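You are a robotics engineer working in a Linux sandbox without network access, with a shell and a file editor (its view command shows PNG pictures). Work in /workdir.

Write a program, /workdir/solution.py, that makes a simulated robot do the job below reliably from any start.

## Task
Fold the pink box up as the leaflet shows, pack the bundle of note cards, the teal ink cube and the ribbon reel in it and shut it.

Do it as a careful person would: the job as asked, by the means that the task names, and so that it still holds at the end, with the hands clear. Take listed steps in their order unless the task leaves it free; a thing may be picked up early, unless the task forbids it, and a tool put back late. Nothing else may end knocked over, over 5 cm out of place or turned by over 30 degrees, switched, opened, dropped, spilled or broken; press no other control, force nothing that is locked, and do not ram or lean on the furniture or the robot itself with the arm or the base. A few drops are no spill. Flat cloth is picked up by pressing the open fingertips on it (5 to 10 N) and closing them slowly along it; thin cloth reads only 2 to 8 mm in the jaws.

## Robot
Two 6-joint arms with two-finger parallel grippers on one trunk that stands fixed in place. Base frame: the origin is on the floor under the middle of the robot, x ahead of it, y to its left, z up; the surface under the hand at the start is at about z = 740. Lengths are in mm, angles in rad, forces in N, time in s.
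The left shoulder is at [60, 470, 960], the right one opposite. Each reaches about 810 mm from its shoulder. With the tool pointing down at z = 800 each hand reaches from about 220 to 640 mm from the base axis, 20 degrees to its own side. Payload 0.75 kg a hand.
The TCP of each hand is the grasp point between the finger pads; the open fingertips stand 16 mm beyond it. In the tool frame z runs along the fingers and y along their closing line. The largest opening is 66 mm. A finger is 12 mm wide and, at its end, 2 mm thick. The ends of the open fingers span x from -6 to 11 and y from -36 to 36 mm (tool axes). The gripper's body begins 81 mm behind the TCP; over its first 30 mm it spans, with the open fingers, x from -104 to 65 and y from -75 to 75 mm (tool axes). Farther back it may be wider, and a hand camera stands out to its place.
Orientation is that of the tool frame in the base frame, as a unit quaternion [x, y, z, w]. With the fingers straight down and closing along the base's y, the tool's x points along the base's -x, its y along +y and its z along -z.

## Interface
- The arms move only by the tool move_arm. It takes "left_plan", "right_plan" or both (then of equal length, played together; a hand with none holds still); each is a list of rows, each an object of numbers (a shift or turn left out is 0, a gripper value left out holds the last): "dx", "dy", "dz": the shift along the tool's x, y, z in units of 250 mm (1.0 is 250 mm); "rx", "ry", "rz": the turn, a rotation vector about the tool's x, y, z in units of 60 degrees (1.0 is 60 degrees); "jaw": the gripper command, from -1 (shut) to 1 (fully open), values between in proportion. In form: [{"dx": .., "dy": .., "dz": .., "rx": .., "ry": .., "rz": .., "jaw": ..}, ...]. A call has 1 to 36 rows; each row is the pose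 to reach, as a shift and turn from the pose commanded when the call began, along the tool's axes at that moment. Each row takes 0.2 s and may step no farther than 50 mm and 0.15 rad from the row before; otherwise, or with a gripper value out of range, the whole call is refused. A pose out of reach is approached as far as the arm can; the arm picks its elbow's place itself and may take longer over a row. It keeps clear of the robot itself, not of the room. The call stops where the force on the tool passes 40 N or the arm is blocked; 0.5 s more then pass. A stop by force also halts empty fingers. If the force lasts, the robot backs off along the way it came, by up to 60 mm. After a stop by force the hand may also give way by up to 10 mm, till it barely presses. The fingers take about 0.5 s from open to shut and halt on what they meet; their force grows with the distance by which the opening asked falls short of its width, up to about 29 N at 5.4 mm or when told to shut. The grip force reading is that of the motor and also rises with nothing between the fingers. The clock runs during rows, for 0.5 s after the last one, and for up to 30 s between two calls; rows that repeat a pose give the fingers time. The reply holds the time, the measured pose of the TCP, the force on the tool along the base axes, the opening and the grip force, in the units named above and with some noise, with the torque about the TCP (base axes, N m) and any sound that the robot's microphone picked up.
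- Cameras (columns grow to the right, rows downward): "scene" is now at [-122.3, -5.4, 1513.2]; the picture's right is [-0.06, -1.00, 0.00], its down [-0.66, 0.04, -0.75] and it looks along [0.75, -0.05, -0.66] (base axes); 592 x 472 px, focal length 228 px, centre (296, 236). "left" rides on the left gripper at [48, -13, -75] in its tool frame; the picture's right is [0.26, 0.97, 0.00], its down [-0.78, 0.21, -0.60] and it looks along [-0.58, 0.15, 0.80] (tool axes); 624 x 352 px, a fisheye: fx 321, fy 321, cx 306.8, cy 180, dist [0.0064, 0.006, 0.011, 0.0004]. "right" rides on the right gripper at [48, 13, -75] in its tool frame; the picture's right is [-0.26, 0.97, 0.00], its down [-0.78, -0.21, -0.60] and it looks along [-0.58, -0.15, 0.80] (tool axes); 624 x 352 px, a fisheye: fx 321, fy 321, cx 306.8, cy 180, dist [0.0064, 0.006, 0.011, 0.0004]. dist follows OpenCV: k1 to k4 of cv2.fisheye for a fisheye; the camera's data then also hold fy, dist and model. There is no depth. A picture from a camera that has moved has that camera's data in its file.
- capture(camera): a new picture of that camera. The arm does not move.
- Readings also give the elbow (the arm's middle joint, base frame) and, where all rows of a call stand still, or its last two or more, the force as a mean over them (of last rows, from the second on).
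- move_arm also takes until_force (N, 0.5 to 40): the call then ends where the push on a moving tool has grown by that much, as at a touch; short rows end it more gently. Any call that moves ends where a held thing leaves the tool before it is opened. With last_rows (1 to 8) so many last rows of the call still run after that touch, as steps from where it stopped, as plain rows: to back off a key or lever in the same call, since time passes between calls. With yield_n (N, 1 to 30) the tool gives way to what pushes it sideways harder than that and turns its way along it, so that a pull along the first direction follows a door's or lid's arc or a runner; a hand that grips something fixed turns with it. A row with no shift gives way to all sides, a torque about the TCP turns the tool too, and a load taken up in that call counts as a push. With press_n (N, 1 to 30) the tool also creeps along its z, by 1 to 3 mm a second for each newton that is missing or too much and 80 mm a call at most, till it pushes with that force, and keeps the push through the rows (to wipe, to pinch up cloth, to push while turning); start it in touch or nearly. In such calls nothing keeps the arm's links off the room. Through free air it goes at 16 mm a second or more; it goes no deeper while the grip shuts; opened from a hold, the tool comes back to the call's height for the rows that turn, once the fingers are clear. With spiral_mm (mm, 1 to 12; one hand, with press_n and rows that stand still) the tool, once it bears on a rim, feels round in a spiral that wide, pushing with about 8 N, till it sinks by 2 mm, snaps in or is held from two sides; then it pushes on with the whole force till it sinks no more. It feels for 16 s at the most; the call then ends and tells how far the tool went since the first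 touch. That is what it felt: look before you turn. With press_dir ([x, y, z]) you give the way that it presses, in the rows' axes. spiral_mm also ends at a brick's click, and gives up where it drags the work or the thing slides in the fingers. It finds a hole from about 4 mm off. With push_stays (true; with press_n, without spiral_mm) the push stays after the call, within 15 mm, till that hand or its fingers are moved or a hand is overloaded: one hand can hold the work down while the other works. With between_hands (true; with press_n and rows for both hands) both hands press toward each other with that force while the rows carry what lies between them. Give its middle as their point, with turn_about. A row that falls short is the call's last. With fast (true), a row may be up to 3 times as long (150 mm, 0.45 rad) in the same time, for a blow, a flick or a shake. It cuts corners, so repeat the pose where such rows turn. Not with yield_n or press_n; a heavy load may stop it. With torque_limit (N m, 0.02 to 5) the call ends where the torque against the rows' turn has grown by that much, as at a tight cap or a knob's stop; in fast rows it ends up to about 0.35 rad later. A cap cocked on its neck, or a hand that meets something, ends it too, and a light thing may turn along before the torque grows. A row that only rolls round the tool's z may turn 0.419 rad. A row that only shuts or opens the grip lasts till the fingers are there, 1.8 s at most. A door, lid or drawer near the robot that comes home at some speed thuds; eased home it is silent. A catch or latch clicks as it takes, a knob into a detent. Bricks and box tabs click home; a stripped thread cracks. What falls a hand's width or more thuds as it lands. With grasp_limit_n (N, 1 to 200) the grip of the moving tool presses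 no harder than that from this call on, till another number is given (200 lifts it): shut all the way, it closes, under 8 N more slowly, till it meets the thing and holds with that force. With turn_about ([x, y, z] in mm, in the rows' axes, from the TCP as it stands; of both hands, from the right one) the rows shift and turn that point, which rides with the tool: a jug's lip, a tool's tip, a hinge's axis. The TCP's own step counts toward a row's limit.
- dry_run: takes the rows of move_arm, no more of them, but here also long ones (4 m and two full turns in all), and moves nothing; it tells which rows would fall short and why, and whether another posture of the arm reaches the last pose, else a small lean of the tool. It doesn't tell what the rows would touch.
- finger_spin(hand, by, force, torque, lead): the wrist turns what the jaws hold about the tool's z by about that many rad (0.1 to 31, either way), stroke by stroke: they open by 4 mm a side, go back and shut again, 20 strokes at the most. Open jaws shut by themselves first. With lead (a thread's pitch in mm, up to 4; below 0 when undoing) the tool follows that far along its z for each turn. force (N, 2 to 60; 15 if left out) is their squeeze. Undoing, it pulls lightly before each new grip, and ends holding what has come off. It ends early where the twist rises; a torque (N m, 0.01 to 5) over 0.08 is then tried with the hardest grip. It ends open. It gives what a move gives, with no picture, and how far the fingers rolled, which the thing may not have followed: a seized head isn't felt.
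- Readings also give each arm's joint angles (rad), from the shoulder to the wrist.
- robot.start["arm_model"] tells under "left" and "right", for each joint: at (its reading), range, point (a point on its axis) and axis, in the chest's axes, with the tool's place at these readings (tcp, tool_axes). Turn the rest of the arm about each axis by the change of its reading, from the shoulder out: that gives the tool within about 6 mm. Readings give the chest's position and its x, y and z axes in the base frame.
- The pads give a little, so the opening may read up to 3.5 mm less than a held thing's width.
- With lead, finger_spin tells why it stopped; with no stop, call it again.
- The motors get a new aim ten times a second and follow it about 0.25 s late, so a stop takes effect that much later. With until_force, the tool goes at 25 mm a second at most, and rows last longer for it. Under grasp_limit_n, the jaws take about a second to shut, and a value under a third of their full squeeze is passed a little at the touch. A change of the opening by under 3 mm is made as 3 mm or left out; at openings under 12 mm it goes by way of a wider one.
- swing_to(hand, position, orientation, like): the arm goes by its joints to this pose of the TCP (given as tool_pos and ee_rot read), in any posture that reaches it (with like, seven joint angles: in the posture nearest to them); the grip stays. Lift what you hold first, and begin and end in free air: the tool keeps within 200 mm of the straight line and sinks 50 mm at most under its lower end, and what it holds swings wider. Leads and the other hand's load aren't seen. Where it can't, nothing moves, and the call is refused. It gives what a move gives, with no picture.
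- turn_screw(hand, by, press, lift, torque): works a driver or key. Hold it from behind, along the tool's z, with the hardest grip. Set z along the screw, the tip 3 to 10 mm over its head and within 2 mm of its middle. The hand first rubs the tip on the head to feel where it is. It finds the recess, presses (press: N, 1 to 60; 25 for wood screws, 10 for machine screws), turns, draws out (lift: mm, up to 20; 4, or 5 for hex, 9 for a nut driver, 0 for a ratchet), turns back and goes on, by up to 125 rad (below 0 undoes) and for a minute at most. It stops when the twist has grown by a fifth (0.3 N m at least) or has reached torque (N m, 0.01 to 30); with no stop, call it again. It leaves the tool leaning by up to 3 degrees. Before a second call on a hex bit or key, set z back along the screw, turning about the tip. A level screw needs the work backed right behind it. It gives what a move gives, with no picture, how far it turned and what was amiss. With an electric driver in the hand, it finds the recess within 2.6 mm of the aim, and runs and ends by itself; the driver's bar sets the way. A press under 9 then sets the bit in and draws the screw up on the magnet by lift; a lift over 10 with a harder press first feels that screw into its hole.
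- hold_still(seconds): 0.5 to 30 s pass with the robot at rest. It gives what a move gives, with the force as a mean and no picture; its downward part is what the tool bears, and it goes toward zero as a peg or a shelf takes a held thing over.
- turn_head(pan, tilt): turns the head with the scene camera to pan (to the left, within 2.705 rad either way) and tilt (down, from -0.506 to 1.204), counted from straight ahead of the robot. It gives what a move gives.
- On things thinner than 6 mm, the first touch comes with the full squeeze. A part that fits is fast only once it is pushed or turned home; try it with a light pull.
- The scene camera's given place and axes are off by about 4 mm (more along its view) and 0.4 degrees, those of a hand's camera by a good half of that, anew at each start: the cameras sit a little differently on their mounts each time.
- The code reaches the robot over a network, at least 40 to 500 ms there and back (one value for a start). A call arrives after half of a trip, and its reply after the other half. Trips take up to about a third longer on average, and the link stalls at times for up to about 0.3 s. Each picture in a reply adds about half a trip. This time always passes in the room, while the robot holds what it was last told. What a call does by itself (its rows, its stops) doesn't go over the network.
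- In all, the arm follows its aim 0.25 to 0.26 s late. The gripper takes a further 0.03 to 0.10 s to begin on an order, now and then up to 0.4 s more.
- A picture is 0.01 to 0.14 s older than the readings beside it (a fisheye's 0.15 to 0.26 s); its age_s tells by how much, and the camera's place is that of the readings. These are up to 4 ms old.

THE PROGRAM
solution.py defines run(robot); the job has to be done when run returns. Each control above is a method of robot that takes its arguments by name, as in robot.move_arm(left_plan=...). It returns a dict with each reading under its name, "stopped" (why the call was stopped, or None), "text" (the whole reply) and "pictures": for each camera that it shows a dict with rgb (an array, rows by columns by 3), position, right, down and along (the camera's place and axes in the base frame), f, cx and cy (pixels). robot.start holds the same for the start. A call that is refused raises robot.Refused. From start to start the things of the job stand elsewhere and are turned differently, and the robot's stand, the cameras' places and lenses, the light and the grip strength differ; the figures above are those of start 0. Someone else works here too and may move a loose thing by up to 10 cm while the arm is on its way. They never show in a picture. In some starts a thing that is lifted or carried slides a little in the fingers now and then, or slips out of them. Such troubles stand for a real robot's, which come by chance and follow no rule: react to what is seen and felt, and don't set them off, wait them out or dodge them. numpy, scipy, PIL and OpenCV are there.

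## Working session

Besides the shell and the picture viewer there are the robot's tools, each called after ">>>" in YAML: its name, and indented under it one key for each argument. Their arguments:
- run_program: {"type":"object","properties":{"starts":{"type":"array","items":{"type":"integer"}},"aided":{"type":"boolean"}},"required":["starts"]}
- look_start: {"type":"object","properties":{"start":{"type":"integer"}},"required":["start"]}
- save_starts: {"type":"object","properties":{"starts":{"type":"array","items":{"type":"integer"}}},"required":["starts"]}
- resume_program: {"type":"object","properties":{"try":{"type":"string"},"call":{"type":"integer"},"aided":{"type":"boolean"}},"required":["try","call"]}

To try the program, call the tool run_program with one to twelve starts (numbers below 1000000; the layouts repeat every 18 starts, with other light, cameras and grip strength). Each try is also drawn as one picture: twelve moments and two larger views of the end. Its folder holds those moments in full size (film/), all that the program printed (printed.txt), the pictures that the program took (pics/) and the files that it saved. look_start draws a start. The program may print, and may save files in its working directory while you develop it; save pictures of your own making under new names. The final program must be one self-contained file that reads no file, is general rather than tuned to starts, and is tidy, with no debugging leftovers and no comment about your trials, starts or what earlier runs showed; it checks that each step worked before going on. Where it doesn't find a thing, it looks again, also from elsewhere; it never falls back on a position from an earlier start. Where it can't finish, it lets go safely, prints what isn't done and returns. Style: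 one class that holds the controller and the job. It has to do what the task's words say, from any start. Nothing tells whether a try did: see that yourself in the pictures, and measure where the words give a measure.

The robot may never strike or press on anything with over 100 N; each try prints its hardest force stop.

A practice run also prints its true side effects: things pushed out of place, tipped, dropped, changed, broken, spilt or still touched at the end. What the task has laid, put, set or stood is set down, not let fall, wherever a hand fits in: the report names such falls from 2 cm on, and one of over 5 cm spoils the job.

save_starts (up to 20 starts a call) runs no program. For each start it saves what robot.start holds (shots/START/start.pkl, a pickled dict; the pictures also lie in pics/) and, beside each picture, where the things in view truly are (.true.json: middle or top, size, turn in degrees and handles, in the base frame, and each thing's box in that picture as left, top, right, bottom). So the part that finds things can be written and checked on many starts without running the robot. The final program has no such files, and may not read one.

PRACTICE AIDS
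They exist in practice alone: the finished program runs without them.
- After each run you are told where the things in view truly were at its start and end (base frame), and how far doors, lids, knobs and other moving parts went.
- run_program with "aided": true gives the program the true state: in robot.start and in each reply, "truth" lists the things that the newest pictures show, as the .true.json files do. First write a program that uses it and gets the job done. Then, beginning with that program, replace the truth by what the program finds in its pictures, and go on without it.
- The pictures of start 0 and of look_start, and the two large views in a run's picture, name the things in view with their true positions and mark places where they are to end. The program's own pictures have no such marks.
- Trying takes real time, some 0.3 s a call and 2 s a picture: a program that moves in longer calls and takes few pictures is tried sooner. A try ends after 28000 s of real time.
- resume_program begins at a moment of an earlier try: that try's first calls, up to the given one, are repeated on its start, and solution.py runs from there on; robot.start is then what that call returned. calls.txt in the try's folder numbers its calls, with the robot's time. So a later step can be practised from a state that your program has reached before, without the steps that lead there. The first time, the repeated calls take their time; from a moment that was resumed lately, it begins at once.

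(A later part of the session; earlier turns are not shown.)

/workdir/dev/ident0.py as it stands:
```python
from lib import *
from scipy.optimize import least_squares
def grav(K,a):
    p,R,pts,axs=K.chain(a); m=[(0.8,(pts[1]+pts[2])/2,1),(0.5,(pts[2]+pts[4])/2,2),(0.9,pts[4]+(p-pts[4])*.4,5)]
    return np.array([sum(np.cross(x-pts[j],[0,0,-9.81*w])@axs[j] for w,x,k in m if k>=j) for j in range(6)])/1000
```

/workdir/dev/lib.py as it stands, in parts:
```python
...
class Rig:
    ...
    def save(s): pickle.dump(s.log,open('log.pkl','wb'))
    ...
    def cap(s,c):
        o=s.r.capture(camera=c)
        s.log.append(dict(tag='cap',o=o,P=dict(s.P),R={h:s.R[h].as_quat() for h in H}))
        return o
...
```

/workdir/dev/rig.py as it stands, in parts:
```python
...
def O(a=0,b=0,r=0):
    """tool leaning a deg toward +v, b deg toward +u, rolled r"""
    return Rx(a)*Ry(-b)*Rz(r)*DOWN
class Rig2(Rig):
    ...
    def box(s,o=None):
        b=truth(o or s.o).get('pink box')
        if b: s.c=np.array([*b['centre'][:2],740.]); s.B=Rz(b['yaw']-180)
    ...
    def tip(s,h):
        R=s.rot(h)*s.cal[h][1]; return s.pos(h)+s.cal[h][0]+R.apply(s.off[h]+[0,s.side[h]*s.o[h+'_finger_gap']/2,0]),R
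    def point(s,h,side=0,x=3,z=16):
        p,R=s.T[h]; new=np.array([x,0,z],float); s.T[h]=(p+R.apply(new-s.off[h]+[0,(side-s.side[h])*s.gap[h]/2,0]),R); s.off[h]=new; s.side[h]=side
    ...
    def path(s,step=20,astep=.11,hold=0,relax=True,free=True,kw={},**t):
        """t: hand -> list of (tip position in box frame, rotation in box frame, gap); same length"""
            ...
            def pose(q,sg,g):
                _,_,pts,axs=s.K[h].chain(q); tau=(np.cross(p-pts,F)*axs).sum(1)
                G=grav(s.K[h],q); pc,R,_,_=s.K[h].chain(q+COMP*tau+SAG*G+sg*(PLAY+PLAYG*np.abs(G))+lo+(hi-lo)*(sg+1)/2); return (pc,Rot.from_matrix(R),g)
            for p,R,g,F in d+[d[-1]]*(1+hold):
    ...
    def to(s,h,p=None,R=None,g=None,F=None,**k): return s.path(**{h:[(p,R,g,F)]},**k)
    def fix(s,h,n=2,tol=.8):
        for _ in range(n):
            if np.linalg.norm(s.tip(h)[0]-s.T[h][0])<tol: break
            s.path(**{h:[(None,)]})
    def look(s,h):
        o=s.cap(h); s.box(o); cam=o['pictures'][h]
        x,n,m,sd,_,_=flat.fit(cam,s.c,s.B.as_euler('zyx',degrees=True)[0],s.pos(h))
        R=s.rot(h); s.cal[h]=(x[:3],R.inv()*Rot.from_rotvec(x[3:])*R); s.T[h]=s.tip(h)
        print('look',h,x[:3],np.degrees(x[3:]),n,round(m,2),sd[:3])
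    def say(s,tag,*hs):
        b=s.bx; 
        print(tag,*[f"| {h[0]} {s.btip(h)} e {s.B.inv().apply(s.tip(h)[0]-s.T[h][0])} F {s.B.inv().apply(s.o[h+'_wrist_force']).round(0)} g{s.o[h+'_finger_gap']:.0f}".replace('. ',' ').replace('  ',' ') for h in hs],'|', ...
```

>>> run_program:
  starts: [1]
  aided: true

```text
start 1: the program ran to its end; ended at 40 s after 29 calls; force stops 1, the hardest at 40 N; side effects: none; picture: runs/028_start1/film.png
truly, at the start (base frame, mm): pink box middle [363.0, -120.0, 741.0], turned -170.0 degrees; bundle of note cards middle [412.0, 209.0, 757.0], turned 92.0 degrees; pink box inside top [364.0, -122.0, 743.0], turned -170.0 degrees; teal ink cube middle [504.0, 212.0, 757.0], turned 92.0 degrees; ribbon reel middle [580.0, 215.0, 757.0], turned 92.0 degrees; pink box front wall middle [344.0, -14.0, 741.0], turned to -0.0 degrees (shut 90.0, open 0.0); pink box right side middle [247.0, -141.0, 741.0], turned to 0.0 degrees (shut 90.0, open 0.0); pink box wall top middle [339.0, 16.0, 741.0], turned to -0.0 degrees (shut 90.0, open 0.0); pink box back wall middle [383.0, -227.0, 741.0], turned to -0.0 degrees (shut 90.0, open 0.0); pink box right front ear middle [228.0, -36.0, 741.0], turned to -0.0 degrees (shut 90.0, open 0.0); pink box left side middle [480.0, -99.0, 741.0], turned to 0.0 degrees (shut 90.0, open 0.0); pink box inner wall middle [334.0, 45.0, 741.0], turned to -0.0 degrees (shut 90.0, open 0.0); pink box right back ear middle [266.0, -247.0, 741.0], turned to 0.0 degrees (shut 90.0, open 0.0); pink box left front ear middle [460.0, 7.0, 741.0], turned to -0.0 degrees (shut 90.0, open 0.0); pink box left back ear middle [499.0, -205.0, 741.0], turned to 0.0 degrees (shut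 90.0, open 0.0); pink box lid middle [401.0, -328.0, 741.0], turned to 0.0 degrees (shut 90.0, open 0.0)
truly, at the end (base frame, mm): pink box middle [365.0, -121.0, 741.0], turned -170.0 degrees; bundle of note cards middle [412.0, 209.0, 757.0], turned 92.0 degrees; pink box inside top [365.0, -123.0, 743.0], turned -170.0 degrees; teal ink cube middle [504.0, 212.0, 757.0], turned 92.0 degrees; ribbon reel middle [580.0, 215.0, 757.0], turned 92.0 degrees; pink box left side middle [481.0, -100.0, 742.0], turned to 0.3 degrees (shut 90.0, open 0.0); pink box left back ear middle [500.0, -206.0, 742.0], turned to 0.3 degrees (shut 90.0, open 0.0); pink box left front ear middle [462.0, 5.0, 742.0], turned to -0.0 degrees (shut 90.0, open 0.0); pink box back wall middle [384.0, -228.0, 741.0], turned to -0.0 degrees (shut 90.0, open 0.0); pink box front wall middle [345.0, -15.0, 742.0], turned to 0.2 degrees (shut 90.0, open 0.0); pink box left lid wing middle [509.0, -313.0, 742.0], turned to 0.0 degrees (shut 90.0, open 0.0); pink box inner wall middle [335.0, 43.0, 742.0], turned to -0.0 degrees (shut 90.0, open 0.0); pink box wall top middle [340.0, 14.0, 742.0], turned to 0.0 degrees (shut 90.0, open 0.0); pink box lid middle [402.0, -329.0, 741.0], turned to 0.0 degrees (shut 90.0, open 0.0); pink box right front ear middle [229.0, -37.0, 742.0], turned to 0.0 degrees (shut 90.0, open 0.0); pink box right side middle [248.0, -143.0, 741.0], turned to -0.0 degrees (shut 90.0, open 0.0)
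truly, parts that move: pink box front wall turns from 90 (shut) to 0 (open) degrees: -0 at the start, -0 to 0.2 on the way, 0.2 at the end; pink box right side turns from 90 (shut) to 0 (open) degrees: 0 at the start, 0 to 0 on the way, -0 at the end; pink box wall top turns from 90 (shut) to 0 (open) degrees: -0 at the start, -0 to -0 on the way, 0 at the end; pink box back wall turns from 90 (shut) to 0 (open) degrees: -0 at the start, -0 to 0.1 on the way, -0 at the end; pink box right front ear turns from 90 (shut) to 0 (open) degrees: -0 at the start, -0 to -0 on the way, 0 at the end; pink box left side turns from 90 (shut) to 0 (open) degrees: 0 at the start, 0 to 0.3 on the way, 0.3 at the end; pink box inner wall turns from 90 (shut) to 0 (open) degrees: -0 at the start, -0 to -0 on the way, -0 at the end; pink box right back ear turns from 90 (shut) to 0 (open) degrees: 0 at the start, 0 to 0 on the way, 0 at the end
look right [-3.3  1.1 -2.5] [-0.2  0.6 -1.1] 105 0.04 [1.  2.1 0.9]
STOPPED stopped in row 7 (right hand): the force on the tool passed its limit at 40 N (the readings are from after the stop); the commanded pose is now the measured one
  !! stopped in row 7 (right hand): the force on the tool passed its limit at 40 N (the readings are from after the stop); the commanded pose is now the measured one
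-5.0 [-0.2  5.1] gap 64.4 grip 0.1 ls 0.0 F [10.  8.  4.] -0.46 363.0 -120.0
-4.5 [-1.4  2.7] gap 65.0 grip 0.1 ls 0.0 F [ 1.  2. 23.] -0.48 363.0 -120.0
-4.0 [-1.6  1.9] gap 65.3 grip 0.2 ls 0.0 F [13.  9. 16.] -0.11 363.0 -120.0
-3.5 [-1.6  1.8] gap 65.3 grip 0.1 ls 0.0 F [12. 11. 12.] -0.1 363.0 -120.0
-3.0 [-1.4  1.2] gap 65.7 grip 0.1 ls 0.0 F [17. 13.  7.] 0.73 363.0 -120.0
-2.5 [-1.   0.8] gap 66.0 grip 0.0 ls 0.1 F [16. 12. 12.] 0.94 363.0 -120.0
-2.0 [-1.2  0.5] gap 66.0 grip 0.0 ls 0.1 F [12.  8. 22.] 1.25 363.0 -120.0
-1.5 [-0.5  0.5] gap 66.0 grip 0.0 ls 0.1 F [17. 13.  7.] 0.75 363.0 -120.0
-1.0 [-0.2  0.4] gap 66.0 grip 0.0 ls 0.1 F [16. 14.  6.] 0.72 363.0 -120.0
-0.5 [0.2 0.2] gap 65.7 grip 0.1 ls 0.1 F [17. 14.  6.] 0.7 363.0 -120.0
0.0 [ 0.7 -0.1] gap 65.7 grip 0.0 ls 0.1 F [17. 14.  6.] 0.69 363.0 -120.0
0.5 [ 0.5 -0.8] gap 65.7 grip 0.1 ls 0.1 F [ 3.  2. 14.] 0.45 363.0 -120.0
1.0 [ 0.6 -1.1] gap 65.7 grip 0.1 ls 0.1 F [15. 11. 16.] 1.03 363.0 -120.0
-2.3 [-1.   0.7] gap 66.0 grip 0.1 ls 0.1 F [-14. -10.  18.] 0.29 363.0 -120.0
5.0 0 [-1.4  0.8] gap 57.8 grip 3.4 ls 0.1 F [-18. -14.  24.] 0.48 364.0 -120.0
6.5 3 [ 0.4 -0.3] gap 42.6 grip 1.9 ls 0.2 F [5. 4. 7.] 0.45 369.0 -118.0
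8.0 6 [ 0.1 -1.5] gap 26.1 grip 0.9 ls 0.2 F [2. 2. 5.] 0.39 376.0 -116.0
open | r [ 90.1 -31.6  0.6] e [ 4.1 -1.6 3.7] F [-3 -2 12.] g65 | 367 -121 741 10  
up | r [ 92.2 -27.1 19.9] e [5.2 2.9 9.9] F [15 8 -3.] g66 | 365 -121 741 10  
up | r [ 89.2 -28.7 76 ] e [2.2 1.3 6 ] F [ 2 1 -4.] g66 | 365 -121 741 10
```

```bash
cd /workdir; sed -i 's/sg\*(PLAY+PLAYG\*np.abs(G))/sg*(PLAY+PLAYG*np.abs(G-tau\/1000))/' dev/rig.py; cat > solution.py <<'E'
import sys; sys.path.insert(0,'/workdir/dev')
from rig import *
def run(robot):
    g=Rig2(robot)
    try: job(g)
    finally: g.save()
V=-20
Z=(0,0,0)
def job(g):
    l,r=H
    g.path(left=[((-30,270,200),O(-20,0,-90),0)],right=[((90,V-30,110),O(0,0,90),66)])
    g.look(r)
    out=-1 if O(0,0,90).apply([0,1,0])[0]<0 else 1
    def tips():
        p,R=g.tip(r); y=R.apply([0,out,0])*g.o['right_finger_gap']/2
        return p[2]+y[2]-740,p[2]-y[2]-740
    def tq(): return g.B.inv().apply(g.o['right_wrist_torque'])[1]
    def show(*a):
        o=g.o; print(*a,np.round(np.array(tips()),1),'gap',o['right_finger_gap'],'grip',o['right_gripper_force'],'ls',g.ang['ls'],'F',np.round(o['right_wrist_force']),tq().round(2),*g.bx['centre'][:2])
    g.point(r,side=-out); g.box()
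    g.to(r,(83,V,15),O(0,-6.5,90),66,F=Z); g.fix(r)
    g.to(r,(83,V,4),F=(0,0,-8),step=2)
    for b0 in np.arange(-6,1.1,.5):
        g.to(r,(83,V,2),O(0,b0,90),F=(0,0,-18),step=3,relax=False); show(b0)
        if b0==-5.5: t0=tq()
        if b0>-5.5 and tq()>t0+.3: break
    g.point(r,side=0); g.off[r]=np.array([3,-out*30.,16]); p,R=g.T[r]; g.T[r]=(p+R.apply([0,-out*30,0]),R)
    g.to(r,g=0,hold=4,kw=dict(grasp_limit_n=4))
    for a in (0,3,6,9,12,15,18,21,24,27,30,35,40,45,50,55):
        P=min(15,5+.5*a)
        g.to(r,R=O(0,b0+a,90),relax=False,F=(0,0,-min(28,18+a)),kw=dict(grasp_limit_n=P)); show(P,a)
        if g.o['right_finger_gap']<42: break
    g.cap(r)
    g.to(r,g=66,hold=2,kw=dict(grasp_limit_n=200)); g.say('open',r)
    g.to(r,(87,V,10),F=Z); g.say('up',r)
    g.to(r,(87,V,70)); g.say('up',r)
    g.to(r,(87,V,70),O(0,0,90)); g.cap(r)
E
python3 dev/fake.py 10|tail -1
```

```text
fake done 28 calls 36 s
```

>>> run_program:
  starts: [10]
  aided: true

```text
start 10: the program ran to its end; ended at 37 s after 25 calls; force stops 0; side effects: none; picture: runs/029_start10/film.png
truly, at the start (base frame, mm): pink box middle [367.0, -301.0, 741.0], turned 176.0 degrees; bundle of note cards middle [473.0, 83.0, 757.0], turned -86.0 degrees; pink box inside top [367.0, -302.0, 743.0], turned 176.0 degrees; teal ink cube middle [381.0, 77.0, 757.0], turned -86.0 degrees; ribbon reel middle [305.0, 71.0, 757.0], turned -86.0 degrees; order board middle [395.0, 78.0, 744.0], turned -86.0 degrees; pink box left back ear middle [478.0, -415.0, 741.0], turned to 0.0 degrees (shut 90.0, open 0.0); pink box left side middle [485.0, -308.0, 741.0], turned to 0.0 degrees (shut 90.0, open 0.0); pink box back wall middle [360.0, -409.0, 741.0],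 turned to -0.0 degrees (shut 90.0, open 0.0); pink box left lid wing middle [461.0, -522.0, 741.0], turned to 0.0 degrees (shut 90.0, open 0.0); pink box left front ear middle [492.0, -201.0, 741.0], turned to -0.0 degrees (shut 90.0, open 0.0); pink box lid middle [354.0, -511.0, 741.0], turned to 0.0 degrees (shut 90.0, open 0.0); pink box inner wall middle [378.0, -133.0, 741.0], turned to -0.0 degrees (shut 90.0, open 0.0); pink box front wall middle [374.0, -193.0, 741.0], turned to -0.0 degrees (shut 90.0, open 0.0); folded yellow t-shirt middle [381.0, 311.0, 792.0], turned -90.0 degrees; pink box wall top middle [376.0, -163.0, 741.0], turned to -0.0 degrees (shut 90.0, open 0.0)
truly, at the end (base frame, mm): pink box middle [368.0, -303.0, 742.0], turned 177.0 degrees; bundle of note cards middle [473.0, 83.0, 757.0], turned -86.0 degrees; pink box inside top [368.0, -305.0, 743.0], turned 177.0 degrees; teal ink cube middle [381.0, 77.0, 757.0], turned -86.0 degrees; ribbon reel middle [305.0, 71.0, 757.0], turned -86.0 degrees; pink box left side middle [486.0, -309.0, 742.0], turned to 0.3 degrees (shut 90.0, open 0.0); pink box left back ear middle [481.0, -416.0, 742.0], turned to 0.2 degrees (shut 90.0, open 0.0); pink box left front ear middle [491.0, -202.0, 742.0], turned to -0.0 degrees (shut 90.0, open 0.0); pink box back wall middle [363.0, -412.0, 742.0], turned to -0.0 degrees (shut 90.0, open 0.0); pink box front wall middle [373.0, -195.0, 742.0], turned to 0.2 degrees (shut 90.0, open 0.0); pink box wall top middle [375.0, -165.0, 742.0], turned to -0.0 degrees (shut 90.0, open 0.0); pink box left lid wing middle [465.0, -523.0, 742.0], turned to 0.1 degrees (shut 90.0, open 0.0); pink box inner wall middle [376.0, -136.0, 742.0], turned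 to -0.0 degrees (shut 90.0, open 0.0); pink box lid middle [358.0, -514.0, 741.0], turned to 0.0 degrees (shut 90.0, open 0.0); pink box right side middle [250.0, -298.0, 742.0], turned to 0.0 degrees (shut 90.0, open 0.0); order board middle [395.0, 78.0, 744.0], turned -86.0 degrees
truly, parts that move: pink box left back ear turns from 90 (shut) to 0 (open) degrees: 0 at the start, 0 to 0.2 on the way, 0.2 at the end; pink box left side turns from 90 (shut) to 0 (open) degrees: 0 at the start, 0 to 0.3 on the way, 0.3 at the end; pink box back wall turns from 90 (shut) to 0 (open) degrees: -0 at the start, -0 to 0.1 on the way, -0 at the end; pink box left lid wing turns from 90 (shut) to 0 (open) degrees: 0 at the start, 0 to 0.1 on the way, 0.1 at the end; pink box left front ear turns from 90 (shut) to 0 (open) degrees: -0 at the start, -0 to -0 on the way, -0 at the end; pink box lid turns from 90 (shut) to 0 (open) degrees: 0 at the start, -0.1 to 0 on the way, 0 at the end; pink box inner wall turns from 90 (shut) to 0 (open) degrees: -0 at the start, -0 to -0 on the way, -0 at the end; pink box front wall turns from 90 (shut) to 0 (open) degrees: -0 at the start, -0 to 0.3 on the way, 0.2 at the end
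look right [-0.1  1.7  2. ] [ 0.7 -0.  -2.3] 107 0.05 [0.8 1.4 0.8]
-6.0 [ 5.1 11.7] gap 63.5 grip 0.2 ls 0.0 F [-5. -0. 29.] -0.3 367.0 -301.0
-5.5 [ 4.9 11.1] gap 63.5 grip 0.0 ls 0.0 F [-2.  0. 31.] -0.4 367.0 -301.0
-5.0 [ 4.7 10.3] gap 63.5 grip 0.0 ls 0.0 F [-3.  0. 31.] -0.39 367.0 -301.0
-4.5 [4.4 9.2] gap 63.5 grip 0.0 ls 0.0 F [-4. -0. 30.] -0.35 367.0 -301.0
-4.0 [4.2 8.8] gap 63.8 grip 0.0 ls 0.0 F [-3. -0. 29.] -0.44 367.0 -301.0
-3.5 [3.7 7.6] gap 63.8 grip 0.0 ls 0.0 F [-2.  0. 30.] -0.42 367.0 -301.0
-3.0 [3.5 7.1] gap 63.8 grip 0.0 ls 0.0 F [-2.  0. 29.] -0.47 367.0 -301.0
-2.5 [3.3 6.2] gap 64.0 grip 0.0 ls 0.0 F [-1.  1. 25.] 0.01 367.0 -301.0
5.0 0 [3.3 5.9] gap 62.2 grip 4.5 ls 0.1 F [-6. -0. 26.] 1.17 369.0 -301.0
6.5 3 [4.9 4.6] gap 54.5 grip 4.2 ls 0.1 F [ 1.  3. 19.] 0.72 370.0 -301.0
8.0 6 [5.6 3.2] gap 43.8 grip 2.5 ls 0.1 F [ 1.  2. 21.] 1.0 374.0 -301.0
9.5 9 [4.8 1.8] gap 28.5 grip 2.7 ls 0.1 F [-4.  2. 17.] 0.49 380.0 -301.0
open | r [ 89.8 -20.4  5.1] e [ 3.8 -0.4 3.2] F [ 1 -1 21.] g65 | 372 -303 741 -3  
up | r [ 88 -18.9 10.3] e [1 1.1 0.3] F [ 6 2 -2.] g66 | 368 -303 742 -3  
up | r [ 89.5 -19.2 70.3] e [2.5 0.8 0.3] F [11 6 -0.] g66 | 368 -303 742 -3
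```

```bash
cd /workdir; ls; ls dev runs | head -80; cat dev/rig.py; cat solution.py
```

```text
dev
pics
runs
shots
solution.py
start0
dev:
__pycache__
fake.py
flat.py
ident.py
ident0.py
ident2.py
jerr.py
lay.py
lib.py
mont.py
play.py
rect.py
rig.py
v

runs:
002_start4
003_start0
004_start0
005_start4
006_start4
007_start12
007_start4
008_start4
009_start4
010_start4
011_start4
012_start4
013_start4
014_start4
015_start10
015_start17
016_start4
017_start4
018_start4
019_start4
020_start4
021_start5
022_start5
023_start1
024_start1
025_start1
026_start4
027_start4
028_start1
029_start10
from lib import *
import flat,collections
from ident0 import grav
SAG=np.array([0,-3.3,-1.5,-7,-4,0])/1000
PLAY=np.array([2.8,9.5,4.5,3.1,3.2,3.8])/1000
PLAYG=np.array([0,1.65,1.1,0,0,0])/1000
COMP=np.array([6,3.8,3,28,8,28])/1e6
TIP=np.array([3,0,16.])
def O(a=0,b=0,r=0):
    """tool leaning a deg toward +v, b deg toward +u, rolled r"""
    return Rx(a)*Ry(-b)*Rz(r)*DOWN
class Rig2(Rig):
    def __init__(s,robot,model=None):
        super().__init__(robot); s.K=kins(robot.start if 'arm_model' in robot.start else model)
        s.cal={h:(np.zeros(3),Rot.identity()) for h in H}   # true = read + dp ; Rtrue = Rread*dR
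        s.gap={h:s.o[h+'_finger_gap'] for h in H}
        s.off={h:TIP.copy() for h in H}; s.side={h:0 for h in H}
        s.T={h:s.tip(h) for h in H}
        s.box(s.o); s.ang=collections.defaultdict(float); s.F={h:np.zeros(3) for h in H}
        s.lead={h:np.zeros((2,6)) for h in H}
        if s.o['t']==0:
            for h in H: s.P[h]=s.P[h]+[0,0,2.5]; s.R[h]=DOWN
    def rec(s,o,tag=''):
        super().rec(o,tag)
        if 'truth' in o: s.ang.update({''.join(w[0] for w in k.split()):v['now'] for k,v in truth(o).items() if 'now' in v}); s.bx=truth(o).get('pink box',getattr(s,'bx',None))
    def box(s,o=None):
        b=truth(o or s.o).get('pink box')
        if b: s.c=np.array([*b['centre'][:2],740.]); s.B=Rz(b['yaw']-180)
    def W(s,*p): return s.c+s.B.apply(p)
    def tip(s,h):
        R=s.rot(h)*s.cal[h][1]; return s.pos(h)+s.cal[h][0]+R.apply(s.off[h]+[0,s.side[h]*s.o[h+'_finger_gap']/2,0]),R
    def point(s,h,side=0,x=3,z=16):
        p,R=s.T[h]; new=np.array([x,0,z],float); s.T[h]=(p+R.apply(new-s.off[h]+[0,(side-s.side[h])*s.gap[h]/2,0]),R); s.off[h]=new; s.side[h]=side
    def btip(s,h): return s.B.inv().apply(s.tip(h)[0]-s.c)
    def ikt(s,h,p,R,q,g):
        q,e=s.K[h].ik(p-R.apply(s.off[h]+[0,s.side[h]*max(g,0)/2,0])-s.cal[h][0],R*s.cal[h][1].inv(),q)
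        if e>1: raise RuntimeError(f'{h} unreachable {s.B.inv().apply(p-s.c)} {e:.0f} {np.round(q,2).tolist()}')
        return q
    def qnow(s,h): return s.K[h].ik(s.pos(h),s.rot(h),joints(s.o,h))[0]
    def path(s,step=20,astep=.11,hold=0,relax=True,free=True,kw={},**t):
        """t: hand -> list of (tip position in box frame, rotation in box frame, gap); same length"""
        m=len(next(iter(t.values()))); D={h:[] for h in t}
        for i in range(m):
            n=1; seg={}
            for h,v in t.items():
                p,R,g,F=(list(v[i])+[None]*3)[:4]; p0,R0=s.T[h]; F=s.F[h] if F is None else s.B.apply(F)
                p=p0 if p is None else s.W(*p); R=R0 if R is None else s.B*R
                w=(R0.inv()*R).as_rotvec(); g=s.gap[h] if g is None else g
                seg[h]=(p0,R0,p,w,s.gap[h],g,s.F[h],F); s.T[h]=(p,R); s.gap[h]=g; n=max(n,int(np.ceil(np.linalg.norm(F-s.F[h])/4))); s.F[h]=F
                n=max(n,int(np.ceil(max(np.linalg.norm(p-p0)/step,np.linalg.norm(w)/astep))))
            for h,(p0,R0,p,w,g0,g,F0,F) in seg.items():
                D[h]+=[(p0+(p-p0)*k/n,R0*Rot.from_rotvec(w*k/n),g0+(g-g0)*k/n,F0+(F-F0)*k/n) for k in range(1,n+1)]
        plans={}; SG={}; Q={}
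        for h,d in D.items():
            qp=s.qnow(h); sg=np.zeros(6); pl=[]; lo,hi=s.lead[h]
            def pose(q,sg,g):
                _,_,pts,axs=s.K[h].chain(q); tau=(np.cross(p-pts,F)*axs).sum(1)
                G=grav(s.K[h],q); pc,R,_,_=s.K[h].chain(q+COMP*tau+SAG*G+sg*(PLAY+PLAYG*np.abs(G-tau/1000))+lo+(hi-lo)*(sg+1)/2); return (pc,Rot.from_matrix(R),g)
            for p,R,g,F in d+[d[-1]]*(1+hold):
                q=s.ikt(h,p,R,qp,g); sg=np.clip(sg+(q-qp)/.002,-1,1); qp=q
                pl.append(pose(q,sg,g))
            if relax: pl.append(pose(q,0*sg,g))
            Q[h]=q; plans[h]=pl; SG[h]=sg
        o=s.rows(plans,**kw)
        if o['stopped'] or 'out of reach' in o['text']:
            for h in (H if o['stopped'] else D): s.P[h],s.R[h]=s.pos(h),s.rot(h); s.T[h]=s.tip(h); s.lead[h]*=0; s.F[h]=np.zeros(3)
        elif free:
            for h in D:
                if s.F[h].any(): continue
                e=Q[h]-s.qnow(h); sg=SG[h]; w=np.abs(sg)>.9
                s.lead[h]+=np.clip(e,-.01,.01)*w*np.array([.3-.15*sg,.3+.15*sg])
        for l in o['text'].split('\n'):
            if not l.startswith(('left_','right_','chest','head','t:','right joints','left joints','stops so')): print('  !!',l)
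        return o
    def to(s,h,p=None,R=None,g=None,F=None,**k): return s.path(**{h:[(p,R,g,F)]},**k)
    def fix(s,h,n=2,tol=.8):
        for _ in range(n):
            if np.linalg.norm(s.tip(h)[0]-s.T[h][0])<tol: break
            s.path(**{h:[(None,)]})
    def look(s,h):
        o=s.cap(h); s.box(o); cam=o['pictures'][h]
        x,n,m,sd,_,_=flat.fit(cam,s.c,s.B.as_euler('zyx',degrees=True)[0],s.pos(h))
        R=s.rot(h); s.cal[h]=(x[:3],R.inv()*Rot.from_rotvec(x[3:])*R); s.T[h]=s.tip(h)
        print('look',h,x[:3],np.degrees(x[3:]),n,round(m,2),sd[:3])
    def say(s,tag,*hs):
        b=s.bx; 
        print(tag,*[f"| {h[0]} {s.btip(h)} e {s.B.inv().apply(s.tip(h)[0]-s.T[h][0])} F {s.B.inv().apply(s.o[h+'_wrist_force']).round(0)} g{s.o[h+'_finger_gap']:.0f}".replace('. ',' ').replace('  ',' ') for h in hs],'|',*[int(a) for a in b['centre']],int(b['yaw']%360-180),f"t{b['tilt']}"*(b['tilt']>0),' '.join(f'{k}={v:.0f}' for k,v in s.ang.items() if abs(v)>.5))
import sys; sys.path.insert(0,'/workdir/dev')
from rig import *
def run(robot):
    g=Rig2(robot)
    try: job(g)
    finally: g.save()
V=-20
Z=(0,0,0)
def job(g):
    l,r=H
    g.path(left=[((-30,270,200),O(-20,0,-90),0)],right=[((90,V-30,110),O(0,0,90),66)])
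    g.look(r)
    out=-1 if O(0,0,90).apply([0,1,0])[0]<0 else 1
    def tips():
        p,R=g.tip(r); y=R.apply([0,out,0])*g.o['right_finger_gap']/2
        return p[2]+y[2]-740,p[2]-y[2]-740
    def tq(): return g.B.inv().apply(g.o['right_wrist_torque'])[1]
    def show(*a):
        o=g.o; print(*a,np.round(np.array(tips()),1),'gap',o['right_finger_gap'],'grip',o['right_gripper_force'],'ls',g.ang['ls'],'F',np.round(o['right_wrist_force']),tq().round(2),*g.bx['centre'][:2])
    g.point(r,side=-out); g.box()
    g.to(r,(83,V,15),O(0,-6.5,90),66,F=Z); g.fix(r)
    g.to(r,(83,V,4),F=(0,0,-8),step=2)
    for b0 in np.arange(-6,1.1,.5):
        g.to(r,(83,V,2),O(0,b0,90),F=(0,0,-18),step=3,relax=False); show(b0)
        if b0==-5.5: t0=tq()
        if b0>-5.5 and tq()>t0+.3: break
    g.point(r,side=0); g.off[r]=np.array([3,-out*30.,16]); p,R=g.T[r]; g.T[r]=(p+R.apply([0,-out*30,0]),R)
    g.to(r,g=0,hold=4,kw=dict(grasp_limit_n=4))
    for a in (0,3,6,9,12,15,18,21,24,27,30,35,40,45,50,55):
        P=min(15,5+.5*a)
        g.to(r,R=O(0,b0+a,90),relax=False,F=(0,0,-min(28,18+a)),kw=dict(grasp_limit_n=P)); show(P,a)
        if g.o['right_finger_gap']<42: break
    g.cap(r)
    g.to(r,g=66,hold=2,kw=dict(grasp_limit_n=200)); g.say('open',r)
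    g.to(r,(87,V,10),F=Z); g.say('up',r)
    g.to(r,(87,V,70)); g.say('up',r)
    g.to(r,(87,V,70),O(0,0,90)); g.cap(r)
```

```bash
cd /workdir; cat dev/lib.py; cat dev/flat.py; cat dev/fake.py; cat dev/mont.py
```

```text
import numpy as np, cv2, pickle, json
from scipy.spatial.transform import Rotation as Rot, Slerp
np.set_printoptions(precision=1, suppress=True, linewidth=200)
H=('left','right')
DOWN=Rot.from_quat([0,1,0,0])
def Rx(a): return Rot.from_euler('x',a,degrees=True)
def Ry(a): return Rot.from_euler('y',a,degrees=True)
def Rz(a): return Rot.from_euler('z',a,degrees=True)
def project(cam,X):
    X=np.asarray(X,float)-cam['position']
    x,y,z=X@np.array(cam['right']),X@np.array(cam['down']),X@np.array(cam['along'])
    if cam.get('model')=='fisheye':
        r=np.hypot(x,y)+1e-9; t=np.arctan2(r,z); k=cam['dist']; t2=t*t
        s=t*(1+t2*(k[0]+t2*(k[1]+t2*(k[2]+t2*k[3]))))/r
        return np.stack([cam['cx']+cam['f']*x*s,cam['cy']+cam['fy']*y*s],-1)
    return np.stack([cam['cx']+cam['f']*x/z,cam['cy']+cam['f']*y/z],-1)
def rays(cam,uv):
    uv=np.asarray(uv,float)
    x=(uv[...,0]-cam['cx'])/cam['f']; y=(uv[...,1]-cam['cy'])/cam.get('fy',cam['f'])
    if cam.get('model')=='fisheye':
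        d=np.hypot(x,y)+1e-9; t=d.copy(); k=cam['dist']
        for _ in range(8):
            t2=t*t; t=d/(1+t2*(k[0]+t2*(k[1]+t2*(k[2]+t2*k[3]))))
        s=np.sin(t)/d; x,y,z=x*s,y*s,np.cos(t)
    else: z=np.ones_like(x)
    return x[...,None]*np.array(cam['right'])+y[...,None]*np.array(cam['down'])+z[...,None]*np.array(cam['along'])
def loadpic(f):
    c=json.load(open(f[:-4]+'.json'))
    for k in('position','right','down','along'): c[k]=np.array(c[k])
    c['rgb']=cv2.imread(f)[...,::-1].copy(); return c
class Rig:
    def __init__(s,robot):
        s.r=robot; s.o=robot.start; s.log=[]
        s.P={h:np.array(s.o[h+'_tool_pos']) for h in H}
        s.R={h:Rot.from_quat(s.o[h+'_ee_rot']) for h in H}
        s.J={h:1. for h in H}
    def rec(s,o,tag=''):
        s.o=o
        s.log.append(dict(tag=tag,o={k:v for k,v in o.items()},P=dict(s.P),R={h:s.R[h].as_quat() for h in H}))
    def save(s): pickle.dump(s.log,open('log.pkl','wb'))
    def pos(s,h): return np.array(s.o[h+'_tool_pos'])
    def rot(s,h): return Rot.from_quat(s.o[h+'_ee_rot'])
    def rows(s,plans,**kw):
        """plans: hand -> list of (p,R,gap or None)"""
        n=len(next(iter(plans.values())))
        for a in range(0,n,36):
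            args={}
            for h,pl in plans.items():
                rr=[]
                for p,R,g in pl[a:a+36]:
                    d=s.R[h].inv().apply(p-s.P[h])/250; w=(s.R[h].inv()*R).as_rotvec()/np.radians(60)
                    row=dict(zip(('dx','dy','dz','rx','ry','rz'),map(float,np.r_[d,w])))
                    if g is not None: row['jaw']=float(np.clip(g/33-1,-1,1))
                    rr.append(row)
                args[h+'_plan']=rr
            o=s.r.move_arm(**args,**kw)
            for h,pl in plans.items(): s.P[h],s.R[h]=np.array(pl[a:a+36][-1][0],float),pl[a:a+36][-1][1]
            s.rec(o,'move')
            if o['stopped']: print('STOPPED',o['stopped']); break
        return o
    def go(s,step=30,astep=0.12,hold=0,kw={},**t):
        """t: hand=(p,R,gap)"""
        n=1; T={}
        for h,v in t.items():
            p,R,g=(list(v)+[None,None])[:3]
            p=s.P[h] if p is None else np.array(p,float); R=s.R[h] if R is None else R
            w=(s.R[h].inv()*R).as_rotvec(); T[h]=(p,w,g)
            n=max(n,int(np.ceil(max(np.linalg.norm(p-s.P[h])/step,np.linalg.norm(w)/astep))))
        plans={h:[(s.P[h]+(p-s.P[h])*min(1,k/n),s.R[h]*Rot.from_rotvec(w*min(1,k/n)),g) for k in range(1,n+1+hold)] for h,(p,w,g) in T.items()}
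        return s.rows(plans,**kw)
    def cap(s,c):
        o=s.r.capture(camera=c)
        s.log.append(dict(tag='cap',o=o,P=dict(s.P),R={h:s.R[h].as_quat() for h in H}))
        return o
    def state(s,h):
        o=s.o
        return f"{h} cmd {s.P[h]} err {s.pos(h)-s.P[h]} rerr {np.degrees((s.rot(h)*s.R[h].inv()).as_rotvec())} F {np.array(o[h+'_wrist_force'])} gap {o[h+'_finger_gap']}"
def truth(o):
    return {t['name'].replace('pink box ',''):t for t in o['truth']}
def angles(o):
    T=truth(o)
    b=T.get('pink box')
    return (f"box {b['centre']} {b['yaw']} t{b['tilt']} " if b else '')+' '.join(f"{''.join(w[0] for w in k.split())}={v['now']:.0f}" for k,v in T.items() if 'now' in v)

class Kin:
    IDX=[0,1,3,4,5,6]
    def __init__(s,m,chest):
        i=s.IDX
        s.at=np.array(m['at'])[i]; s.rng=np.array(m['range'])[i]; s.pt=np.array(m['point'])[i]+chest
        s.ax=np.array(m['axis'])[i]; s.ax/=np.linalg.norm(s.ax,axis=1)[:,None]
        s.tcp=np.array(m['tcp'])+chest; s.R0=Rot.from_matrix(np.array(m['tool_axes']).T).as_matrix()
    def chain(s,q):
        R=np.eye(3); t=np.zeros(3); pts=[];axs=[]
        for k in range(6):
            a=R@s.ax[k]; p=R@s.pt[k]+t; pts.append(p);axs.append(a)
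            M=cv2.Rodrigues(a*(q[k]-s.at[k]))[0]; R=M@R; t=M@(t-p)+p
        return R@s.tcp+t,R@s.R0,np.array(pts),np.array(axs)
    def jac(s,q):
        p,R,pts,axs=s.chain(q)
        return p,R,np.vstack([np.cross(axs,p-pts).T,axs.T])
    def ik(s,p,R,q):
        q=np.array(q,float); R=R.as_matrix(); w=np.array([1,1,1,200,200,200.])
        for _ in range(60):
            p0,R0,J=s.jac(q); e=np.r_[p-p0,cv2.Rodrigues(R@R0.T)[0].ravel()]*w; J=J*w[:,None]
            if np.linalg.norm(e)<.05: break
            d=np.linalg.solve(J.T@J+25*np.eye(6),J.T@e); d*=min(1,.3/np.abs(d).max())
            q=np.clip(q+d,s.rng[:,0],s.rng[:,1])
        return q,np.linalg.norm(e)
def kins(start): return {h:Kin(start['arm_model'][h],np.array(start['chest position'])) for h in H}
def joints(o,h): return np.array(o[h+'_joint angles'])[Kin.IDX]
def frame(z,y):
    z=np.array(z,float); z/=np.linalg.norm(z); y=np.array(y,float); y-=z*(y@z); y/=np.linalg.norm(y)
    return Rot.from_matrix(np.array([np.cross(y,z),y,z]).T)
from lib import *
HALF=[(0,194),(33,194),(35,197),(66,197),(68,194),(85.5,194),(89,141.4),(92,139.5),(133,139.5),(143,118),(143,80),(145,79),(145,-79),(143,-80),(143,-118),(133,-139.5),(94.5,-139.5),(88,-143),(98,-147),(108,-155),(120,-170),(132,-191),(132,-265),(87.5,-281),(87.5,-288.5),(82,-289),(71,-333),(0,-333)]
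def outline(half=HALF):
    h=np.array(half,float); return np.vstack([h,(h*[-1,1])[::-1][1:-1]])
def samples(poly,d=5):
    P=[];N=[];I=[]
    for i in range(len(poly)):
        a,b=poly[i],poly[(i+1)%len(poly)]; L=np.linalg.norm(b-a)
        if L<9: continue
        n=int(L/d); t=(b-a)/L
        for k in range(n):
            P.append(a+(b-a)*(k+.5)/n); N.append([-t[1],t[0]]); I.append((i,(k+.5)/n))
    return np.array(P),np.array(N),I
def pinkness(rgb):
    f=cv2.GaussianBlur(rgb.astype(np.float32),(0,0),.7)
    return (f[...,0]-f[...,1]), f.sum(-1)
def moved(cam,x,about):
    R=Rot.from_rotvec(x[3:]); c=dict(cam)
    c['position']=R.apply(cam['position']-about)+about+x[:3]
    for k in('right','down','along'): c[k]=R.apply(cam[k])
    return c
def samp(im,uv):
    return cv2.remap(im,uv[...,0].astype(np.float32),uv[...,1].astype(np.float32),cv2.INTER_LINEAR,borderValue=np.nan)
def fit(cam,c,th,about,half=HALF,z=742.5):
    P,N,I=samples(outline(half)); B=Rz(th)
    X=B.apply(np.c_[P,0*P[:,0]])+[c[0],c[1],z]; N3=B.apply(np.c_[N,0*P[:,0]])
    pk,br=pinkness(cam['rgb']); x=np.zeros(6)
    for rng in (25,15,10,6,4,4):
        cc=moved(cam,x,about); p=project(cc,X); n=project(cc,X+N3)-p; t=project(cc,X+np.cross(N3,[0,0,1]))-p
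        t/=np.linalg.norm(t,axis=1)[:,None]; nn=np.c_[-t[:,1],t[:,0]]; nn*=np.sign((nn*n).sum(1))[:,None]
        s=np.arange(-rng-3,rng+3.1,.5); uv=p[:,None]+nn[:,None]*s[None,:,None]
        v=samp(pk,uv)
        a,b=v[:,:-12],v[:,12:]; mid=v[:,4:-8]-v[:,8:-4]
        ok=(a>25)&(b<-10); sc=np.where(ok,mid,0); sc[np.isnan(sc)]=0
        k=sc.argmax(1); good=sc.max(1)>10
        w=np.where(np.abs(np.arange(sc.shape[1])[None]-k[:,None])<=3,np.nan_to_num(mid).clip(0)**2,0); off=(w*s[6:-6]).sum(1)/(w.sum(1)+1e-9)
        q=p+nn*off[:,None]
        for it in range(4):
            f=lambda x:((project(moved(cam,x,about),X[good])-q[good])*nn[good]).sum(1)
            r=f(x); J=np.array([(f(x+e)-r)/e.sum() for e in np.diag([.1]*3+[1e-3]*3)]).T
            wt=1/(1+(r/(rng/6))**2); pr=1/np.array([15]*3+[.1]*3)**2
            A=J.T@(J*wt[:,None])+np.diag(pr); x=x-np.linalg.solve(A,J.T@(wt*r)+pr*x)
    res=np.full(len(X),np.nan); res[good]=-r/np.abs((n*nn).sum(1))[good]
    return x,good.sum(),np.median(np.abs(r)),np.sqrt(np.diag(np.linalg.inv(A))),res,I
if __name__=='__main__':
    import sys
    L=pickle.load(open(sys.argv[1]+'/log.pkl','rb')); RES=[]
    for i,l in enumerate(L):
        if l['tag']!='cap': continue
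        (h,cam),=l['o']['pictures'].items(); o=L[i-1]['o']; b=truth(l['o']).get('pink box')
        if b is None: continue
        about=np.array(o[h+'_tool_pos']) if h!='scene' else cam['position']
        x,n,m,sd,res,I=fit(cam,b['centre'],b['yaw']-180,about)
        R=Rot.from_quat(o[h+'_ee_rot']) if h!='scene' else Rot.identity()
        print(h,about,'dp',x[:3],'dr',np.degrees(x[3:]),'tool dr',R.inv().apply(np.degrees(x[3:])),n,round(m,2),sd[:3],joints(o,h) if h!='scene' else '')
        if h!='scene': RES.append(res)
    RES=np.array(RES); poly=outline(); idx=np.array([i for i,_ in I]); fr=np.array([f for _,f in I])
    for e in sorted(set(idx)):
        print(poly[e],poly[(e+1)%len(poly)],[round(float(np.nanmedian(RES[:,(idx==e)&s])),1) for s in(fr<.5,fr>=.5)])
"""Kinematic stand-in: checks reach and row limits of a script without the simulator."""
import sys,runpy,os,io,contextlib; sys.path.insert(0,'/workdir/dev')
from lib import *
class Fake:
    class Refused(Exception): pass
    def __init__(s,n,log=None):
        s.start=pickle.load(open(f'/workdir/shots/{n%18}/start.pkl','rb'))
        s.start['truth']=json.load(open(f'/workdir/shots/{n%18}/pics/000_scene.true.json'))['things']
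        s.K=kins(s.start); s.q={h:joints(s.start,h) for h in H}; s.t=0;s.calls=0
        s.P={h:np.array(s.start[h+'_tool_pos'])+[0,0,5] for h in H}; s.R={h:DOWN for h in H}; s.g={h:66 for h in H}
    def reply(s):
        o=dict(s.start); o['text']='t: 0'; o['t']=s.t; s.calls+=1
        for h in H:
            s.q[h],e=s.K[h].ik(s.P[h],s.R[h],s.q[h])
            o[h+'_tool_pos']=list(s.P[h]); o[h+'_ee_rot']=list(s.R[h].as_quat()); o[h+'_joint angles']=list(np.insert(s.q[h],2,0)); o[h+'_finger_gap']=s.g[h]
        return o
    def move_arm(s,**k):
        for h in H:
            rows=k.get(h+'_plan')
            if not rows: continue
            assert len(rows)<=36; P0,R0=s.P[h],s.R[h]
            for r in rows:
                p=P0+R0.apply([r[a]*250 for a in('dx','dy','dz')]); R=R0*Rot.from_rotvec([r[a]*np.radians(60) for a in('rx','ry','rz')])
                assert np.linalg.norm(p-s.P[h])<=50 and (s.R[h].inv()*R).magnitude()<=.15,(h,p-s.P[h],(s.R[h].inv()*R).magnitude())
                s.P[h],s.R[h]=p,R; s.q[h],e=s.K[h].ik(p,R,s.q[h])
                if e>1: print('SHORT',h,p,e,file=sys.stderr)
                if 'jaw' in r: s.g[h]=(r['jaw']+1)*33
            n=len(rows)
        s.t+=.2*n+.6; return s.reply()
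    def capture(s,camera):
        o=s.reply(); o['pictures']={camera:s.start['pictures'][camera]}; return o
    def hold_still(s,seconds): return s.reply()
    def turn_head(s,**k): return s.reply()
if __name__=='__main__':
    import rig; rig.Rig2.look=lambda s,h:None; rig.Rig2.save=lambda s:None
    f=Fake(int(sys.argv[1]))
    with contextlib.redirect_stdout(io.StringIO()):
        try: runpy.run_path('/workdir/solution.py')['run'](f)
        except RuntimeError as e:
            import traceback; print([ (x.lineno) for x in traceback.extract_tb(e.__traceback__) if 'solution' in x.filename],e,file=sys.stderr)
    print('fake done',f.calls,'calls',round(f.t),'s')
import sys, cv2, numpy as np
def montage(files, out, cols=3, scale=1.0, label=True):
    ims=[]
    for f in files:
        im=cv2.imread(f) if isinstance(f,str) else f
        if scale!=1: im=cv2.resize(im,None,fx=scale,fy=scale,interpolation=cv2.INTER_CUBIC if scale>1 else cv2.INTER_AREA)
        im=im.copy()
        if label and isinstance(f,str): cv2.putText(im,f[-28:],(3,12),0,0.4,(0,255,255),1)
        ims.append(im)
    h=max(i.shape[0] for i in ims); w=max(i.shape[1] for i in ims)
    rows=(len(ims)+cols-1)//cols
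    M=np.zeros((rows*h,cols*w,3),np.uint8)
    for k,i in enumerate(ims):
        M[k//cols*h:k//cols*h+i.shape[0],k%cols*w:k%cols*w+i.shape[1]]=i
    cv2.imwrite(out,M)
if __name__=='__main__':
    montage(sys.argv[4:],sys.argv[1],int(sys.argv[2]),float(sys.argv[3]))
```

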